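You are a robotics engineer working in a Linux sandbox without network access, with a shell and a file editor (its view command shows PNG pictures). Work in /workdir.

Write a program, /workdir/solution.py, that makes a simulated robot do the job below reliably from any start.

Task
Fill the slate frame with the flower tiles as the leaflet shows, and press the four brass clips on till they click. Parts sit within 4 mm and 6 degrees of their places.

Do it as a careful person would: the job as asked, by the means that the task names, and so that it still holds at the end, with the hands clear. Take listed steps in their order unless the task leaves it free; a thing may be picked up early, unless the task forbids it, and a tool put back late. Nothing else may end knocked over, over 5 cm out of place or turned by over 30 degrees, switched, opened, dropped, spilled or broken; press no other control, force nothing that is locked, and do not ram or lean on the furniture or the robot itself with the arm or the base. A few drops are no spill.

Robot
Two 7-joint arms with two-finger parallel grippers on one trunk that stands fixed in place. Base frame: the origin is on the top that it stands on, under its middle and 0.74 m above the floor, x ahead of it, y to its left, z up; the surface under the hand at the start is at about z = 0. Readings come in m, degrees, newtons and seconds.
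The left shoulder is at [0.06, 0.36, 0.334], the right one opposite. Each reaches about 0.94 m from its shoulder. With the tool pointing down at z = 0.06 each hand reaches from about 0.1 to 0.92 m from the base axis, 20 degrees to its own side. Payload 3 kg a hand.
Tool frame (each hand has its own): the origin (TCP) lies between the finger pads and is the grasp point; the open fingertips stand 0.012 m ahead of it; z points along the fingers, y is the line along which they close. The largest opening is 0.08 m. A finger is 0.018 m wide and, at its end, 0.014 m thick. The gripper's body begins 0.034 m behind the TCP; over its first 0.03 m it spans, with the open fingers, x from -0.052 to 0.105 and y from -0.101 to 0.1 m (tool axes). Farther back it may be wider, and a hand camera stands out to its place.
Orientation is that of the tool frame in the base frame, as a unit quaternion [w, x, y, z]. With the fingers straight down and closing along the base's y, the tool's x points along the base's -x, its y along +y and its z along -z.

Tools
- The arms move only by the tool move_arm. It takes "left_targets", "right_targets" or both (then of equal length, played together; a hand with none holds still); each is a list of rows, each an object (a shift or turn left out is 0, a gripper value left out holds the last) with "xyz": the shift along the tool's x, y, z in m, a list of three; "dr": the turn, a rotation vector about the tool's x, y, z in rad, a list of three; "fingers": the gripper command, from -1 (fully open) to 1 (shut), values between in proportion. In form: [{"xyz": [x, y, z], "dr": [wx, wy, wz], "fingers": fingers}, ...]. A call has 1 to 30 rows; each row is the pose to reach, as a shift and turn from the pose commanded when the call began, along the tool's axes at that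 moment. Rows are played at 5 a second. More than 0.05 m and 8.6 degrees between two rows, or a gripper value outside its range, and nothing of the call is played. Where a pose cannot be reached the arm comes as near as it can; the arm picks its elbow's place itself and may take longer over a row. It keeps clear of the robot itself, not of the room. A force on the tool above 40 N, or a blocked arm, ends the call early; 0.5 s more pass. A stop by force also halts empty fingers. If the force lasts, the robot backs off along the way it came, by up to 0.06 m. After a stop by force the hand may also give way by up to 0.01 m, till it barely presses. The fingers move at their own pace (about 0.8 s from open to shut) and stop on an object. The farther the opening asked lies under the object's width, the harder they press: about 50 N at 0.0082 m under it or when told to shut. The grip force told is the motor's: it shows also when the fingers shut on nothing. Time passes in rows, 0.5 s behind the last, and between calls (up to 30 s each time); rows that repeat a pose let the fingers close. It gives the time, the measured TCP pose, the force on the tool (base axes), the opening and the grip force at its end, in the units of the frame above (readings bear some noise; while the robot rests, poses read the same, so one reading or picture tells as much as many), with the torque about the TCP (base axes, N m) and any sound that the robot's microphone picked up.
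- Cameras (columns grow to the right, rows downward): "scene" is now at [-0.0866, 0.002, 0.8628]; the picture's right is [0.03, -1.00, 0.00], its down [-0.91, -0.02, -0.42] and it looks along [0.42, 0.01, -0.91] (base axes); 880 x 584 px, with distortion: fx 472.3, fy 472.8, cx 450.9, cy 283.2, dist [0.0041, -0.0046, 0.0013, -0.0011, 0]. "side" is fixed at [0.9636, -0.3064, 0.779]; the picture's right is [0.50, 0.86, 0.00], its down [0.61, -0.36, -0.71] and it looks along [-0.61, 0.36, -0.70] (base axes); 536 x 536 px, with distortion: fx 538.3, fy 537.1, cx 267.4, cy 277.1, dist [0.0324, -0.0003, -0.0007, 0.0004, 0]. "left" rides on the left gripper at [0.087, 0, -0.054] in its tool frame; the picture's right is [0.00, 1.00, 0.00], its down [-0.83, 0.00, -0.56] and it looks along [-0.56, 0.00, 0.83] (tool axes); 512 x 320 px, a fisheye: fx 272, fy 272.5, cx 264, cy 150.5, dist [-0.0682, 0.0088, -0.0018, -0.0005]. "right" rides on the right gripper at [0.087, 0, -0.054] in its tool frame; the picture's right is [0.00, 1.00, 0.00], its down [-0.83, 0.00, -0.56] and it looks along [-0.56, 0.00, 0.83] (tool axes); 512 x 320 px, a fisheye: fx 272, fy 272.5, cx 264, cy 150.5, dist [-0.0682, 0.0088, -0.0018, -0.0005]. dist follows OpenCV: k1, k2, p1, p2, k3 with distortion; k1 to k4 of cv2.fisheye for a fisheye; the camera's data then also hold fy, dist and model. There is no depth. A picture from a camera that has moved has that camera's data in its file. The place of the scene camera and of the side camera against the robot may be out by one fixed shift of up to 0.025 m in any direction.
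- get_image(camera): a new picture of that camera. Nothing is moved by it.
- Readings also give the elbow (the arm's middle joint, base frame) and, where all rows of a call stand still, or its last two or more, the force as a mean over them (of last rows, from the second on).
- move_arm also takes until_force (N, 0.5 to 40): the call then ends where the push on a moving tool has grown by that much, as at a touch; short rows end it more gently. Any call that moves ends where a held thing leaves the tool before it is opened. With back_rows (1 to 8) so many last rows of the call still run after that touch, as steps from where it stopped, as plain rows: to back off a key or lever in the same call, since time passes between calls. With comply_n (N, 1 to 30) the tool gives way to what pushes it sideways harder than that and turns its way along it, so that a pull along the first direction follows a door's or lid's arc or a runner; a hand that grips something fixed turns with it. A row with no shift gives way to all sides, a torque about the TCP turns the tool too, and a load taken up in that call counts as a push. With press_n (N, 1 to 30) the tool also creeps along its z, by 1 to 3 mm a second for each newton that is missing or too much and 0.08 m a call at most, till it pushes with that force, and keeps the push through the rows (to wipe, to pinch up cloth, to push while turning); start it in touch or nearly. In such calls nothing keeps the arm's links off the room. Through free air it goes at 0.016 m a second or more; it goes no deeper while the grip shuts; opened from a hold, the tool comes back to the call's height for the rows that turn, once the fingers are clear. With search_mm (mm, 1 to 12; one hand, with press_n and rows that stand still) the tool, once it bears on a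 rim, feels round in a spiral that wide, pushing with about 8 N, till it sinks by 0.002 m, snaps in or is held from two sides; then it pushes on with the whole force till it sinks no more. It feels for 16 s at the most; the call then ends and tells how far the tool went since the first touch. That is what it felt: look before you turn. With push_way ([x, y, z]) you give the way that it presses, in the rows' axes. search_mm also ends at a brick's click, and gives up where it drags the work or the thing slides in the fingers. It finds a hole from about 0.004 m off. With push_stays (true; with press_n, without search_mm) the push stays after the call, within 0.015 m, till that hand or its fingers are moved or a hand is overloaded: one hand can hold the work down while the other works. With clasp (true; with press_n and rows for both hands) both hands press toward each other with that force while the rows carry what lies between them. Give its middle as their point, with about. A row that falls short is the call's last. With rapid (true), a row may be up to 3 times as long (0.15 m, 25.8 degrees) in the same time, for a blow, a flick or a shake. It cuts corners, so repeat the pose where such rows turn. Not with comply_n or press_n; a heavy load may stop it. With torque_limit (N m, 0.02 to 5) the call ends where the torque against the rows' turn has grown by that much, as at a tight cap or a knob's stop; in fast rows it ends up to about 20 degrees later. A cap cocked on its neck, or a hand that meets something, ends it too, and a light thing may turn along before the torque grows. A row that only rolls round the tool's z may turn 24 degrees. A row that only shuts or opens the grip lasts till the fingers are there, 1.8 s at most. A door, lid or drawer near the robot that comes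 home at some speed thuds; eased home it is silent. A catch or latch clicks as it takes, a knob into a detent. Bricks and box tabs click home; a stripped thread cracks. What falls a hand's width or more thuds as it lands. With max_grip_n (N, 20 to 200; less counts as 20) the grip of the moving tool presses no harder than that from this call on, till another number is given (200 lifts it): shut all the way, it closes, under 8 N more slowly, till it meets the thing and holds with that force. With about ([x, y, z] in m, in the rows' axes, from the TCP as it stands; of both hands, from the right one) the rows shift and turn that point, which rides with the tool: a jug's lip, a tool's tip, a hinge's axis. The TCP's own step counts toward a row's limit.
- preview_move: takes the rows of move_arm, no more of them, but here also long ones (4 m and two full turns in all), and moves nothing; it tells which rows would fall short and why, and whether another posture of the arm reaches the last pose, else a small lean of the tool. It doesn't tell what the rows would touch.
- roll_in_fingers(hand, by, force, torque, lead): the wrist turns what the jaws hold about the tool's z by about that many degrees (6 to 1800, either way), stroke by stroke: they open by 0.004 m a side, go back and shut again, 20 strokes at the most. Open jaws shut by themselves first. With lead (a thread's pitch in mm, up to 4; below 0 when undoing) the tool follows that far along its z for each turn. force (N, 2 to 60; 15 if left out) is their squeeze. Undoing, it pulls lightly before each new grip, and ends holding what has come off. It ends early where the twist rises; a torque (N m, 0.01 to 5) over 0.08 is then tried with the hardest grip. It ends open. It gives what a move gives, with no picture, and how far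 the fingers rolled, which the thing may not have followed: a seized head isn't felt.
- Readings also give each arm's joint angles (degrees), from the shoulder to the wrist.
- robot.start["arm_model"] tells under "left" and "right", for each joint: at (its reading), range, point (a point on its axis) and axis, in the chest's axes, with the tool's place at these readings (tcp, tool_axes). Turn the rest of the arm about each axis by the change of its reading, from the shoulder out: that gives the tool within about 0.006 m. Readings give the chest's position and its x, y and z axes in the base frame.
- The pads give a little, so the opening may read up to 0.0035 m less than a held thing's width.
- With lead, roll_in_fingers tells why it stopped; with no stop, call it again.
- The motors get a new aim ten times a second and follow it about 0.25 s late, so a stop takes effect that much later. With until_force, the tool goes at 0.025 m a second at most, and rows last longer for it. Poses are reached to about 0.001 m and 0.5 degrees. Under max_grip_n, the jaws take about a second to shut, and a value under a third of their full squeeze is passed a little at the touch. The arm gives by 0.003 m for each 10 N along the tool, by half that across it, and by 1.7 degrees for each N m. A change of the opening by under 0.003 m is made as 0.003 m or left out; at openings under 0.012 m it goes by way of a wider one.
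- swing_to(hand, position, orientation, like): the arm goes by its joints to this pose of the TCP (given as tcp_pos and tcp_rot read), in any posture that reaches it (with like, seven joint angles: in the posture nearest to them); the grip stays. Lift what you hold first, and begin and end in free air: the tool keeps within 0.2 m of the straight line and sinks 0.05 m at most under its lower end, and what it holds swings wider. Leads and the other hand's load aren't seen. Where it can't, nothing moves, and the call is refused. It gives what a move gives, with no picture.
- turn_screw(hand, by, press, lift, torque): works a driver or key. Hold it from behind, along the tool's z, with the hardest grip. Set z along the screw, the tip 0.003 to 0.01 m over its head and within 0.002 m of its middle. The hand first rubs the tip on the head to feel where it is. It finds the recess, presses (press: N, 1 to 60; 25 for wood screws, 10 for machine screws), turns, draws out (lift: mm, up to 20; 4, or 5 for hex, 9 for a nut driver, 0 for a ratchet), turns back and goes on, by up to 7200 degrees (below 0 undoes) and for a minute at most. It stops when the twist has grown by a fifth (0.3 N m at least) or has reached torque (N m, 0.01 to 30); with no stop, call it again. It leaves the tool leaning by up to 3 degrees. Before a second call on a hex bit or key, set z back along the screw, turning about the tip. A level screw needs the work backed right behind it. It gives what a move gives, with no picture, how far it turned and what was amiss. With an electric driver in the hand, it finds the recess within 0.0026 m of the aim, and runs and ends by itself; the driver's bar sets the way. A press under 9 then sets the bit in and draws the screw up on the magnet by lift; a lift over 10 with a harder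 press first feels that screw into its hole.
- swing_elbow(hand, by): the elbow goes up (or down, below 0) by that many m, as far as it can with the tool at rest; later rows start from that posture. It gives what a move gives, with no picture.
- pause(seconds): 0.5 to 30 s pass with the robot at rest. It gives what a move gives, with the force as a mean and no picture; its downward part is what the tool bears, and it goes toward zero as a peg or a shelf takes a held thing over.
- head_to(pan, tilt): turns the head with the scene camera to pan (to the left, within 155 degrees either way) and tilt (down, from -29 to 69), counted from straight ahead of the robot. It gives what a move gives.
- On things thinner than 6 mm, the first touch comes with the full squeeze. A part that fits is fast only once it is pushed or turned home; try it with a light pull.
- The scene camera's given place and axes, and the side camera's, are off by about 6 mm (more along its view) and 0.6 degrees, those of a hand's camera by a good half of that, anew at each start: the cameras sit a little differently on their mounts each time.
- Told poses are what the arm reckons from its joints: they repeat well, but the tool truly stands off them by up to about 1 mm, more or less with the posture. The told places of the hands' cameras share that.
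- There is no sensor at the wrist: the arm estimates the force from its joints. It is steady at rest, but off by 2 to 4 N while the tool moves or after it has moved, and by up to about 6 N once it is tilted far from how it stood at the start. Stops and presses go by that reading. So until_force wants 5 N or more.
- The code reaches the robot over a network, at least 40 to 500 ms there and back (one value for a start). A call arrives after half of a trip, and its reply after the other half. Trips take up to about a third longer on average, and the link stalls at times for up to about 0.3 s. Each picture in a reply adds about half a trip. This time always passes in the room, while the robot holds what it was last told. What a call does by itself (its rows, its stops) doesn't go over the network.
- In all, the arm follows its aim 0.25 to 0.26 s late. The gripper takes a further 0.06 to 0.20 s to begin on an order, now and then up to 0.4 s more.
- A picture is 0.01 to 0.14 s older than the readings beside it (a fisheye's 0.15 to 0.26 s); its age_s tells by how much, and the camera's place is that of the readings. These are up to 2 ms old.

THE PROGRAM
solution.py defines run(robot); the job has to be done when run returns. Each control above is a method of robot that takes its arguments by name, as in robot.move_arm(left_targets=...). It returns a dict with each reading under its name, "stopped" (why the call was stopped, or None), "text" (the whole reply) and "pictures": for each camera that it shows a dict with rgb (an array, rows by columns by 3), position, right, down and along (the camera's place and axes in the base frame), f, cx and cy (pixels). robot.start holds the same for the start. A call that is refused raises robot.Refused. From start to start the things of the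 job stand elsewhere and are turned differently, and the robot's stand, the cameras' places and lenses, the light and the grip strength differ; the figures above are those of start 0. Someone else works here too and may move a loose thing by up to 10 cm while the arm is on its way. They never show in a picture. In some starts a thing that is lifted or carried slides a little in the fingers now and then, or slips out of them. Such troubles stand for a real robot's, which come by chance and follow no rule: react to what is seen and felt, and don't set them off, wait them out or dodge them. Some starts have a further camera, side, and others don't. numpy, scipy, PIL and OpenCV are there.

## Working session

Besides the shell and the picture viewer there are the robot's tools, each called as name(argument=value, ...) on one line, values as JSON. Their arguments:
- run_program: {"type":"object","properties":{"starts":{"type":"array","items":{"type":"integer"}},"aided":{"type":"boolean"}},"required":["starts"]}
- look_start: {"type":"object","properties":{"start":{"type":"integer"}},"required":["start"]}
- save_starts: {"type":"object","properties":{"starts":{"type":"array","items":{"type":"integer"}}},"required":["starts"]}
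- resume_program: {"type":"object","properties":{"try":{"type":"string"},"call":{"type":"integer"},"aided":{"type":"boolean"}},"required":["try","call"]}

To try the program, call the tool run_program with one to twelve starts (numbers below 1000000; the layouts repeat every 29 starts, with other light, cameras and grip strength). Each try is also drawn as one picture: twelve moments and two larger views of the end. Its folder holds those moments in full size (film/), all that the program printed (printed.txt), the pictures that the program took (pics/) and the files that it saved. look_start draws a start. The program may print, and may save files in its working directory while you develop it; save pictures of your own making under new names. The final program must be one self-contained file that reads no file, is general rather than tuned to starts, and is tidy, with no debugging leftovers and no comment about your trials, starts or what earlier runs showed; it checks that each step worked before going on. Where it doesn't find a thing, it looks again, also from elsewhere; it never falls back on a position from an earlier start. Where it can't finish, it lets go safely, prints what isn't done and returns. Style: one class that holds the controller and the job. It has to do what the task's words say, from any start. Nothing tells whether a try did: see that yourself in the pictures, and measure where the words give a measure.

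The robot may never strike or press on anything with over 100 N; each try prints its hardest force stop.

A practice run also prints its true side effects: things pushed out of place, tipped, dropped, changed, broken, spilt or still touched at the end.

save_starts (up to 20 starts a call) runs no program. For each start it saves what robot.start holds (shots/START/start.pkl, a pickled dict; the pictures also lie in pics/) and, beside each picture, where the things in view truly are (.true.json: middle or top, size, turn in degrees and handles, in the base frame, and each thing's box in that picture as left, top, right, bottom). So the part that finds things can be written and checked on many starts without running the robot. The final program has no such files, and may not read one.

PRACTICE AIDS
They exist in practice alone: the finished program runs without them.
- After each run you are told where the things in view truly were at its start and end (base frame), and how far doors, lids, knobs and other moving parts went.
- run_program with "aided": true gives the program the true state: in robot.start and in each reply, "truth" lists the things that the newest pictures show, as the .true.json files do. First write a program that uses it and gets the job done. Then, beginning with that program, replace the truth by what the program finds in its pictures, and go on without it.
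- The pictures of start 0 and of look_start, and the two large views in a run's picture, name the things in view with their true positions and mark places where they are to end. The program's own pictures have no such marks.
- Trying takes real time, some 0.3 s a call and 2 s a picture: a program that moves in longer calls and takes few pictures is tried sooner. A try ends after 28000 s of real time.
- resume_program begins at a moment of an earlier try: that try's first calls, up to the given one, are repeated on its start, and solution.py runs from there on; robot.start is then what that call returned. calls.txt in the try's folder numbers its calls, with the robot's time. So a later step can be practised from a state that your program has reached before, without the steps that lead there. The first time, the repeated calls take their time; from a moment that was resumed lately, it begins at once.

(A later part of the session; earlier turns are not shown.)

```bash
cd /workdir && wc -l src/*.py && cat src/f_job.py
```

```text
  263 src/a_head.py
  229 src/b_vision.py
  124 src/bb_find.py
  111 src/c_arm.py
  221 src/d_control.py
  207 src/e_look.py
  515 src/f_job.py
 1670 total

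    # ------------------------------------------------------------------------------ planning

    def ease(self, hand, tool, obstacles, opening):
        """How much room the arm has at a tool pose and on the ways in and out; below zero if none."""
        arm, room = self.arms[hand], .03
        for stop in [tool, backed(tool, HOVER)] + [lifted(tool)] * bool(tilt_of(tool) < 160):
            angles = posture(arm, stop)
            if angles is None:
                return -1.
            room = min(room, self.clearance(hand, angles, obstacles, opening), .08 * joint_room(arm, angles))
            if room < 0:
                break
        return room / (1 + .3 * angles[4] ** 2)

    def surroundings(self, hand, *names):
        """The obstacles that a hand meets when it handles some parts, with the other arm parked."""
        other = other_hand(hand)
        return self.obstacles(hand, names, posture(self.arms[other], self.parking(other)))

    def holds(self, name, place, ways, opening, without=()):
        """The ease of those ways (hand, yaw, lean) to hold a part at a place that leave room."""
        obstacles = {hand: self.surroundings(hand, name, *without) for hand in HANDS}
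        eases = {way: self.ease(way[0], grasp(name, place, *way[1:]), obstacles[way[0]], opening) for way in ways}
        return {way: ease for way, ease in eases.items() if ease > .002}

    def choose(self, name, eases, least=0.):
        """The easiest way that the robot can reach, shunning those near one that has failed."""
        def merit(way):
            failures = sum(.5 + (abs((way[1] - yaw + 180) % 360 - 180) < 25)
                           for hand, yaw, _ in self.failed[name] if hand == way[0])
            return eases[way] * .5 ** failures / (1 + abs(way[2]) / 30)

        if max(map(merit, eases), default=0) <= least:
            return None
        for way in sorted(eases, key=merit, reverse=True)[:50]:
            hand, tool = way[0], grasp(name, self.parts[name], *way[1:])
            self.take_turn(hand)
            if self.can_reach(hand, tool) and any(self.clear_ways(hand, backed(tool, HOVER))):
                return way
        return None

    def goal(self, name):
        if name in CELLS:
            return self.parts["frame"] @ pose([*KNOBS[name], FLOOR])
        return self.parts["frame"] @ pose([*PINS[CLIPS.index(name)], RIM])

    def direct_ways(self, name, place, at_goal):
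        """The ways to take a part from a place that also serve at its goal, and leave room enough."""
        if name in CLIPS:
            eases = self.holds(name, place, product({way[0] for way in at_goal}, YAWS, [0]), CLIP_GRIP.approach)
        else:
            eases = self.holds(name, place, at_goal, TILE_GRIP.approach)
            eases = {way: 1.5 / (1 / ease + 1 / at_goal[way]) for way, ease in eases.items()}
        return {way: ease for way, ease in eases.items() if ease > .004}

    def goal_ways(self, name):
        """The ease of the ways to hold a part at its goal."""
        ways, opening = list(product(HANDS, YAWS, [0])), grip_of(name).release
        eases = self.holds(name, self.goal(name), ways, opening)
        if eases:
            return eases
        if not self.holds(name, self.goal(name), ways, opening, without=self.missing()):
            self.extra_room += max(0., -self.shortfall(self.parts["frame"])) + .01
            self.ready = False
        raise Setback("no hand has room at the frame")

    def plan(self, name, at_goal):
        """A way to take a part: one that also serves at its goal, or else one that leans as little as will do."""
        place, eases = self.parts[name], {}
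        grip = grip_of(name, place)
        if grip is TOPPLED_GRIP:
            place = self.parts[name] = spun(place, UP)
            way = self.choose(name, self.holds(name, place, product(HANDS, [0], RIGHTING_LEANS), grip.approach), .002)
        else:
            way = is_flat(place) and self.choose(name, self.direct_ways(name, place, at_goal), .002)
        for leans in LEANS:
            if not way:
                eases.update(self.holds(name, place, product(HANDS, YAWS, leans), grip.approach))
                way = self.choose(name, eases, .005 * (leans is not LEANS[-1]))
        if not way:
            del self.parts[name]
            raise Setback("no hand has room to take it")
        return way

    def free_spot(self, hold, at_goal):
        """A pose on the board to set the load down at with a hold, so that it can be taken anew for its goal."""
        hand, name, grip, origin = self.load.hand, self.load.name, self.load.grip, self.load.origin
        frame, foot = self.parts["frame"], self.leaflet[0, 3]
        spots = np.array(list(product(foot - np.arange(.06, .29, .02), frame[1, 3] + np.arange(-.3, .31, .02))))
        things = np.vstack([part_balls(kind_of(other), place) for other, place in self.parts.items()])
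        radius = np.linalg.norm(OUTLINES[kind_of(name)], axis=1).max()
        room = np.min([(cdist(spots, things[:, :2]) - things[:, 3]).min(1) - radius, foot - spots[:, 0],
                       self.from_feet(spots) - ELBOW_ROOM - .025], 0)
        room[outside(OUTLINES["frame"], apply(inverse(frame), at_height(spots, 0.))) < 0] = -1
        unsure = (np.linalg.norm(spots - origin[:2, 3], axis=1) < .06) * (not is_flat(origin))
        obstacles = self.obstacles(hand)
        for i in np.argsort(.04 * np.abs(spots[:, 1]) + .02 * unsure - np.minimum(room, grip.room))[:60]:
            if room[i] < .004:
                continue
            places = [level([*spots[i], BOARD_TOP], yaw) for yaw in YAWS[::2]]
            eases = [self.ease(hand, place @ hold, obstacles, grip.release) for place in places]
            for j in np.argsort(eases)[::-1][:4]:
                tool = places[j] @ hold
                if (eases[j] > .006 and self.direct_ways(name, places[j], at_goal) and self.can_reach(hand, tool)
                        and any(self.clear_ways(hand, lifted(tool, self.load_balls(hand))))):
                    return places[j]
        raise Setback("no free spot was found on the board")

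    # ------------------------------------------------------------------------------ handling

    def find_again(self, name, views):
        """Bring a part's place up to date from close pictures."""
        last = self.parts[name]
        found = self.settled(views, name, last)
        if len(views) == 1 or found.support < .7:
            found = max([found, *self.recognise(views[-1], name)],
                        key=lambda result: result.support + .08 * (result is found))
        if found.support < .5:
            del self.parts[name]
            raise Setback("it isn't where it was")
        self.parts[name] = spun(found.pose, last[:3, 0]) if name in CLIPS else found.pose
        if apart(last, found.pose) > .015:
            raise Setback("it lies otherwise than was thought")

    def take(self, name, hand, yaw, lean):
        """Grasp a part."""
        grip = grip_of(name, self.parts[name])
        self.set_fingers(hand, grip.approach)
        self.travel(hand, backed(grasp(name, self.parts[name], yaw, lean), HOVER))
        views = []
        for back in (.032, 0):
            views.append(self.look(hand))
            self.find_again(name, views)
            tool = grasp(name, self.parts[name], yaw, lean)
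            if (grip_of(name, self.parts[name]) is not grip
                    or np.linalg.norm(difference(self.aims[hand], tool)[3:]) > .3
                    or self.ease(hand, tool, self.obstacles(hand, [name]), self.opening(hand)) < -.001):
                raise Setback("it lies otherwise than was thought")
            self.move(hand, backed(tool, back), .005, until_force=TOUCH + 3)
            if np.linalg.norm(difference(self.tool(hand), backed(tool, back))[:3]) > .003:
                raise Setback("the fingers didn't get to it")
        self.set_fingers(hand, 0.)
        narrowest, widest = grip.widths
        if not (narrowest < self.opening(hand) < widest and self.is_squeezing(hand)):
            raise Setback("the grasp missed")
        place = self.parts.pop(name)
        held = inverse(self.tool(hand)) @ place
        held[1, 3] -= apply(held, UP * grip.height)[1]
        self.load = SimpleNamespace(name=name, hand=hand, grip=grip, held=held, width=self.opening(hand),
                                    origin=place, clings=False, clicked=False)
        seen, support = self.measure_load(self.look(hand), (.0015, .001, 0, 0, 0, .04), (8, 4, 2, 2))
        if support > .45:
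            self.load.held = seen

    def is_fast(self):
        """Whether the load holds on to the frame against a light pull."""
        hand, start = self.load.hand, self.tool(self.load.hand)
        if outside(OUTLINES["frame"], (inverse(self.parts["frame"]) @ start)[:3, 3]) > 0:
            return False
        self.move(hand, raised(start, .0035), .001)
        rise = self.tool(hand)[2, 3] - start[2, 3]
        self.move(hand, start, .002)
        return rise < .0015

    def check_grip(self):
        if self.load and (self.opening(self.load.hand) < self.load.width / 2 or not self.is_squeezing(self.load.hand)):
            self.load = None
            raise Setback("it slipped out of the fingers")

    def measure_load(self, view, spread, reaches):
        """How the load sits in the hand by a picture, and how well that is supported."""
        self.check_grip()
        found = fit([view], kind_of(self.load.name), view.tool @ self.load.held,
                    np.multiply(spread, [1] * 3 + [self.load.name in CELLS] * 3), reaches, pivot=view.tool)
        return inverse(view.tool) @ found.pose, found.support

    def watch_load(self, view):
        """Follow the load if it has slid in the fingers, as long as it still hangs level."""
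        held, support = self.measure_load(view, (.0005, .0005, .001, 0, .01, .01), (4, 2, 2))
        if support < .8:
            slid = self.measure_load(view, (.0015, .0007, .001, .04, .04, .04), (14, 8, 4, 2))
            if slid[1] > support + .15:
                held, support = slid
        if support < .45:
            raise Setback("it can't be made out in the fingers")
        self.load.held = held
        if 180 - tilt_of(held) > 4:
            raise Setback("it has tipped in the fingers")

    def let_go(self):
        """Open the fingers and lift them off the load, then shut them to feel whether it has come along."""
        load, hand, opening = self.load, self.load.hand, self.load.grip.release
        self.set_fingers(hand, opening)
        if load.clings:
            # What hangs on one finger hangs askew; it comes off once it is pushed flat.
            self.move(hand, raised(self.aims[hand], -.04), .002, until_force=TOUCH + 6)
            self.set_fingers(hand, opening + .016)
        place = self.tool(hand) @ load.held
        self.move(hand, backed(self.aims[hand], HOVER), .01)
        self.set_fingers(hand, 0.)
        if self.opening(hand) > SHUT:
            load.clings, load.width = True, self.opening(hand)
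            raise Setback("it clings to a finger")
        self.load, self.parts[load.name] = None, place

    def set_down(self, way, at_goal):
        """Put the load on a free spot of the board."""
        hand, name = self.load.hand, self.load.name
        self.lift(hand)
        self.check_grip()
        hold = grasp(name, pose(), way[1], np.clip(way[2], *self.load.grip.leans))
        spot = self.free_spot(hold, at_goal)
        self.travel(hand, lifted(spot @ hold, self.load_balls(hand)))
        self.check_grip()
        self.move(hand, raised(spot @ hold, .025), .006, until_force=TOUCH)
        self.move(hand, raised(spot @ hold, -.006), .004, until_force=TOUCH)
        self.let_go()
        self.parts[name] = spot

    def leeway(self, name):
        """The middle of the small shifts from its goal at which a tile still clears the rim and its neighbours."""
        shifts = np.vstack([circle(radius, 36) for radius in .0055 * np.sqrt(np.linspace(.01, 1, 25))])
        corners = OUTLINES[name] + KNOBS[name]
        points = np.vstack([corners, (corners + np.roll(corners, 1, 0)) / 2]) + shifts[:, None]
        gaps = [outside(CELLS[other], points) for other in self.fitted if other in CELLS]
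        return shifts[np.min([-outside(rectangle(RECESS_HALF), points), *gaps], (0, 2)) > -TILE_PLAY].mean(0)

    def entry(self):
        """From where the load is best lowered, in its goal's axes: a tile with leeway, a clip at an easy turn."""
        hand, name = self.load.hand, self.load.name
        if name in CELLS:
            return pose([*self.leeway(name), 0])
        obstacles = self.obstacles(hand)
        return max((level((0, 0, 0), yaw) for yaw in YAWS), key=lambda entry: self.ease(
            hand, self.goal(name) @ entry @ inverse(self.load.held), obstacles, CLIP_GRIP.release))

    def insert(self):
        """Put the load in its cell or on its pin."""
        hand, name = self.load.hand, self.load.name
        self.lift(hand)
        self.check_grip()
        entry = self.entry()
        goal = self.goal(name) @ entry
        self.travel(hand, raised(goal, CARRY_HEIGHT - goal[2, 3]) @ inverse(self.load.held))
        for high in (True, False):
            view = self.look(hand)
            self.check_grip()
            if high:
                self.watch_load(view)
            self.follow_frame(view)
            goal = self.goal(name) @ entry
            self.move(hand, raised(goal, .013) @ inverse(self.load.held), .005, until_force=TOUCH)
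        self.sink(goal)
        if name in CLIPS:
            self.press_home(hand)
        else:
            self.slide_home(hand)

    def sink(self, goal):
        """Lower the load into its goal; where it is held up, press it, and then feel round for the way in."""
        hand, name = self.load.hand, self.load.name
        self.move(hand, raised(goal, -.006) @ inverse(self.load.held), .002, until_force=TOUCH)
        for options in ({"press_n": 14}, {"press_n": 10, "search_mm": 4}, None):
            self.check_grip()
            gap = (self.tool(hand) @ self.load.held - goal)[2, 3]
            self.robot.say("gap", name, ((self.tool(hand) @ self.load.held - goal)[:3, 3] * 1e3).round(1))
            if gap < (.002 if name in CELLS else .003) + .0015 * (options is None):
                return
            if options is None:
                raise Setback("it didn't go in")
            self.play(hand, [{}] * 5, **options)

    def slide_home(self, hand):
        """Ease the tile in the hand off the frame's floor and slide it to the middle of its cell."""
        x, y, _ = (self.goal(self.load.name) - self.tool(hand) @ self.load.held)[:3, 3]
        if np.hypot(x, y) > .001:
            self.move(hand, raised(self.aims[hand], .001), .001)
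            self.move(hand, pose((x, y, 0)) @ self.aims[hand], .001, until_force=TOUCH)

    def press_home(self, hand):
        """Push the clip in the hand ever harder till it clicks, giving way to the sides."""
        for _ in range(12):
            aside = np.multiply(self.readings[hand + "_contact_force"], (.0001, .0001, 0))
            if self.load.clicked or self.move(hand, pose(aside) @ backed(self.aims[hand], -.002), .001)["stopped"]:
                break
        self.check_grip()
        if not (self.load.clicked or self.is_fast()):
            raise Setback("it didn't click")

    def is_seated(self, name, views, play=.0032):
        """Whether pictures show a tile lying flat in its cell; if they show it well, its place is noted."""
        cell = CELLS[name]
        beside = (cell + np.roll(cell, -1, 0)) / 2 + .005 * side_normals(cell)
        hemmed = [i for i, point in enumerate(beside)
                  if all(outside(CELLS[other], point) > 0 for other in self.missing(TILE_ORDER))]
        spread = np.multiply((.002, .002, .002, .04, .04, .03), (1, 1, *[len(views) > 1] * 3, 1))
        found = fit(views, name, self.goal(name), spread, others=self.others(name), hemmed=hemmed)
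        off = difference(self.goal(name), found.pose)
        self.robot.say("seat" if len(views) == 1 else "check", name, round(found.support, 2), (off * ([1e3] * 3 + [57.3] * 3)).round(1))
        if found.support < (.6 if len(views) > 1 else .8):
            return False
        self.parts[name] = found.pose
        return np.hypot(*off[:2]) < play and off[2] < .0028 and np.linalg.norm(off[3:]) < .087

    # ------------------------------------------------------------------------------ the frame

    def shortfall(self, frame):
        """By how much a frame's place is too near to an arm's foot, or so near the board's edge that it may tip."""
        pins = apply(frame, at_height(PINS, RIM))
        goals = apply(frame, at_height([*PINS, *KNOBS.values()], RIM))
        return self.extra_room + max(ELBOW_ROOM - self.from_feet(goals).min(),
                                     self.leaflet[0, 3] - BOARD_DEPTH - (frame[0, 3] + 3 * pins[:, 0].min()) / 4)

    def pulls(self):
        """Straight pulls that bring the frame to a good place, the least first: a pin's number and the end pose."""
        start, found = self.parts["frame"], []
        loose = [place[:3, 3] for name, place in self.parts.items() if name not in ("frame", *self.fitted)]
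        for (number, pin), shift in product(enumerate(PINS), circle(.004, 24)):
            end = start
            for steps in range(50 * (shift @ start[:2, :2] @ pin > 0)):
                end = dragged(end, pin, shift)
                if apply(end, at_height(OUTLINES["frame"], 0.))[:, 0].max() > self.leaflet[0, 3] - .03:
                    break
                if self.shortfall(end) < -.006:
                    shoved = sum(max(0., .035 - outside(OUTLINES["frame"], apply(inverse(end), spot)))
                                 for spot in loose)
                    found.append((.004 * steps + .1 * abs(difference(start, end)[5]) + shoved, number, end))
                    break
        return [pull[1:] for pull in sorted(found, key=lambda pull: pull[0])]

    def plan_pull(self):
        """A hand, the tool's pose at a pin or at the clip on it, and its pose at the end of the pull."""
        frame, opening = self.parts["frame"], CLIP_GRIP.approach
        for number, end in self.pulls()[:25]:
            name, grip, options = CLIPS[number], pose([*PINS[number], RIM + CLIP_GRIP.height]), []
            for hand in HANDS:
                here, there = (self.surroundings(hand, *names) for names in ([name], ["frame", *self.fitted]))
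                for yaw in YAWS[::2]:
                    tools = [pose((place @ grip)[:3, 3], pointing(yaw)) for place in (frame, end)]
                    ease = min(self.ease(hand, tools[0], here, opening), self.ease(hand, tools[1], there, opening))
                    across = abs(tools[0][:3, 1] @ (tools[1] - tools[0])[:3, 3]) / apart(*tools)
                    options += [(min(ease, .003) * (1 + across) + ease / 100, hand, tools)] * bool(ease > .001)
            if options:
                _, hand, tools = max(options, key=lambda option: option[0])
                return hand, *(raised(tool, -.0025 * (name not in self.fitted)) for tool in tools)
        raise Setback("it can't be pulled to a better place")

    def pull_frame(self):
        """Take the frame by a pin and slide it to where both the hands and the frame have room."""
        self.drags += 1
        hand, start, end = self.plan_pull()
        frame = self.parts["frame"]
        self.take_turn(hand)
        self.set_fingers(hand, CLIP_GRIP.approach)
        self.travel(hand, raised(start, HOVER))
        self.follow_frame(self.look(hand))
        start = self.parts["frame"] @ inverse(frame) @ start
        self.move(hand, raised(start, .02), .005, until_force=TOUCH)
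        self.move(hand, start, .002, until_force=TOUCH + 3)
        self.set_fingers(hand, 0.)
        if not .002 < self.opening(hand) < CLIP_GRIP.widths[1]:
            raise Setback("the grasp missed the pin")
        while apart(start, end) > .005:
            self.move(hand, end, .0025, until_force=32)
            start = self.tool(hand) if apart(start, self.tool(hand)) > .004 else end
        self.set_fingers(hand, CLIP_GRIP.approach)
        self.lift(hand)

    def prepare(self):
        """Find the frame, learn the cameras on it, get it to a good place and find the parts."""
        self.survey(["frame", *self.missing(TILE_ORDER)])
        if "frame" not in self.parts:
            raise Setback("it wasn't found in front of the leaflet")
        self.place_frame(self.parts["frame"])
        views = [view for hand in HANDS for view in self.calibrate(hand)]
        frame = self.parts["frame"]
        if self.shortfall(frame) > .005 and self.drags < 6:
            return self.pull_frame()
        evidence = np.mean([fleck_contrast(view, frame) for view in views])
        self.robot.say("flecks", evidence, yaw_of(frame))
        if evidence + .02 * frame[0, 1] < 0 and not self.fitted:
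            self.frame_axis = -self.frame_axis
            self.place_frame(frame)
        self.survey(self.missing())
        self.ready = True

    # ------------------------------------------------------------------------------ the job

    def missing(self, names=TILE_ORDER + CLIPS):
        return [name for name in names if name not in self.fitted]

    def note_fitted(self, name):
        self.parts[name] = self.goal(name)
        self.fitted += self.missing([name])

    def fit_part(self, name):
        """One go at bringing a part to its goal, or to a spot from where the next go can."""
        if name not in self.parts:
            self.survey(self.missing())
        if name not in self.parts:
            self.goes[name] += 2
            raise Setback("it wasn't found")
        if name in CLIPS and (self.goes[name] > 1 or not is_flat(self.parts[name])):
            self.examine(name)
        at_goal = self.goal_ways(name)
        way = hand, _, lean = self.plan(name, at_goal)
        self.robot.say("plan", name, way)
        self.failed[name].append(way)
        self.take(name, *way)
        self.failed[name].clear()
        if not self.is_fast():
            serves = way in at_goal or name in CLIPS and lean == 0 and any(hand == other[0] for other in at_goal)
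            if not (serves and is_flat(self.load.origin)):
                return self.set_down(way, at_goal)
            try:
                self.insert()
            except Setback as setback:
                if not self.load:
                    raise
                self.note_setback(name, setback)
                return self.set_down(way, at_goal)
        self.finish(name, hand)

    def finish(self, name, hand):
        """Let go of a part in the frame, and check that it is in its place."""
        if name in CLIPS and apart(self.tool(hand), self.goal(name)) < .008:
            self.fitted.append(name)
        self.let_go()
        if name in CELLS:
            view = self.look(hand)
            self.follow_frame(view)
        if not (self.is_seated(name, [view]) if name in CELLS else name in self.fitted):
            raise Setback("it isn't in its place")
        self.note_fitted(name)
        self.in_doubt = name in CELLS and not self.missing(TILE_ORDER)

    def inspect(self):
        """Look at the frame from all round, and see which tiles are in their cells."""
        hand = HANDS[int(self.parts["frame"][1, 3] < 0)]
        self.set_fingers(hand, FULL_OPENING)
        views = self.look_round(hand, self.parts["frame"])
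        if not views:
            raise Setback("the frame can't be looked at")
        self.follow_frame(views[-1])
        pins = [pin for pin, clip in zip(PINS, CLIPS) if clip in self.fitted]
        inside = [name for name in TILE_ORDER if name in self.parts and apart(self.parts[name], self.goal(name)) < .01]
        for name in inside:
            if any(outside(CELLS[name], pin) < BRIM_RADIUS for pin in pins):
                continue
            believed = self.parts[name]
            if self.is_seated(name, views, .0045 if len(inside) == len(CELLS) else .0032):
                self.note_fitted(name)
                continue
            print(f"{name}: it isn't in its place")
            self.fitted = [other for other in self.fitted if other != name]
            if self.parts[name] is believed:
                del self.parts[name]
        self.in_doubt = False

    def put_away(self):
        """Lower the load where it is till it touches, and let go of it."""
        hand = self.load.hand
        self.move(hand, raised(self.aims[hand], -self.aims[hand][2, 3]), .004, until_force=TOUCH)
        self.let_go()

    def get_clear(self):
        """Let go of everything without dropping it, and lift both hands."""
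        if self.load:
            with suppress(Setback):
                self.put_away()
        for hand in HANDS:
            if self.tool(hand)[2, 3] < CARRY_HEIGHT + TILE_GRIP.height - .01:
                if self.opening(hand) > SHUT:
                    self.set_fingers(hand, max(self.opening(hand) + .01 * self.is_squeezing(hand), CLIP_GRIP.release))
                self.move(hand, backed(self.aims[hand], .03), .01)
                self.lift(hand)

    def note_setback(self, label, setback):
        print(f"{label}: {setback}")
        self.in_doubt = True

    def attempt(self, label, step, *arguments):
        """Have a go at a step, and get clear if it fails."""
        self.goes[label] += 1
        try:
            step(*arguments)
        except (Setback, self.robot.Refused, np.linalg.LinAlgError) as setback:
            self.note_setback(label, setback)
            self.get_clear()

    def next_step(self):
        """What to do next, as a label, a method and its arguments; None at the end."""
        if self.load:
            return f"{self.load.name} in the fingers", self.put_away
        if not self.ready:
            return "frame", self.prepare
        if self.in_doubt and self.fitted and self.goes["inspection"] < GOES_IN_ALL:
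            return "inspection", self.inspect
        name = min(self.missing(TILE_ORDER) or self.missing(), default=None,
                   key=lambda name: self.goes[name] // GOES_IN_A_ROW)
        return name and (name, self.fit_part, name)

    def run(self):
        for hand in HANDS:
            self.move(hand, raised(self.tool(hand), max(0, .34 - self.tool(hand)[2, 3])), .04)
        while (step := self.next_step()) and self.goes[step[0]] < GOES_IN_ALL:
            self.attempt(*step)
        for hand in 2 * HANDS:
            self.attempt(f"{hand} arm", self.park, hand)
        print("Not done: " + ", ".join(self.missing()) if self.missing() else "All tiles and clips are fitted.")


def run(robot):
    TileFitter(robot).run()
```

```bash
cd /workdir && cat build.sh final.sh wrapper.py ed.py tr.sh
```

```text
#!/bin/sh
export LC_ALL=C; cd /workdir && cat src/[a-z]*_*.py > core.py && python3 -c "import core"
#!/bin/sh
cd /workdir && ./build.sh && grep -v 'self.robot.say' core.py | sed 's/, edges=edges, step=step)/)/' > solution.py && python3 -c "import solution" && wc -l solution.py
import sys; sys.path.insert(0,'/workdir')
import importlib, traceback, builtins, time
import core; importlib.reload(core)
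from rec import Rec
import diag
def run(robot):
    r=Rec(robot); f=core.TileFitter(r); core.print=lambda *a:(r.say('PRINT',*a),builtins.print(*a))
    diag.attach(f,r)
    try: f.run()
    except Exception: r.say(traceback.format_exc()); print(traceback.format_exc()[-600:])
    finally: r.save()
def sub(f,a,b):
    f='/workdir/src/'+f+'.py'; s=open(f).read(); assert s.count(a)==1,(f,a[:50],s.count(a)); open(f,'w').write(s.replace(a,b))
def between(f,a,b,new):
    f='/workdir/src/'+f+'.py'; s=open(f).read(); assert s.count(a)==1,(a,s.count(a)); i=s.index(a); j=s.index(b,i+1); open(f,'w').write(s[:i]+new+s[j:])
#!/bin/sh
# tr.sh RUN pattern before after [nth]
f=$(ls -d /workdir/runs/$1*|head -1)/trace.txt
n=$(grep -n -- "$2" $f | sed -n "${5:-1}p" | cut -d: -f1)
sed -n "$((n-$3)),$((n+$4))p" $f | sed -e "s/, /,/g; s/  */ /g; s/'until_force'/uf/; s/stopped: //; s/stops so far: [0-9]*,the hardest at [0-9]* N//; s/the force on the tool changed by as much as was asked.*/TOUCH/; s/the force on the tool passed its limit.*/LIMIT/" | cut -c1-${W:-230}
```

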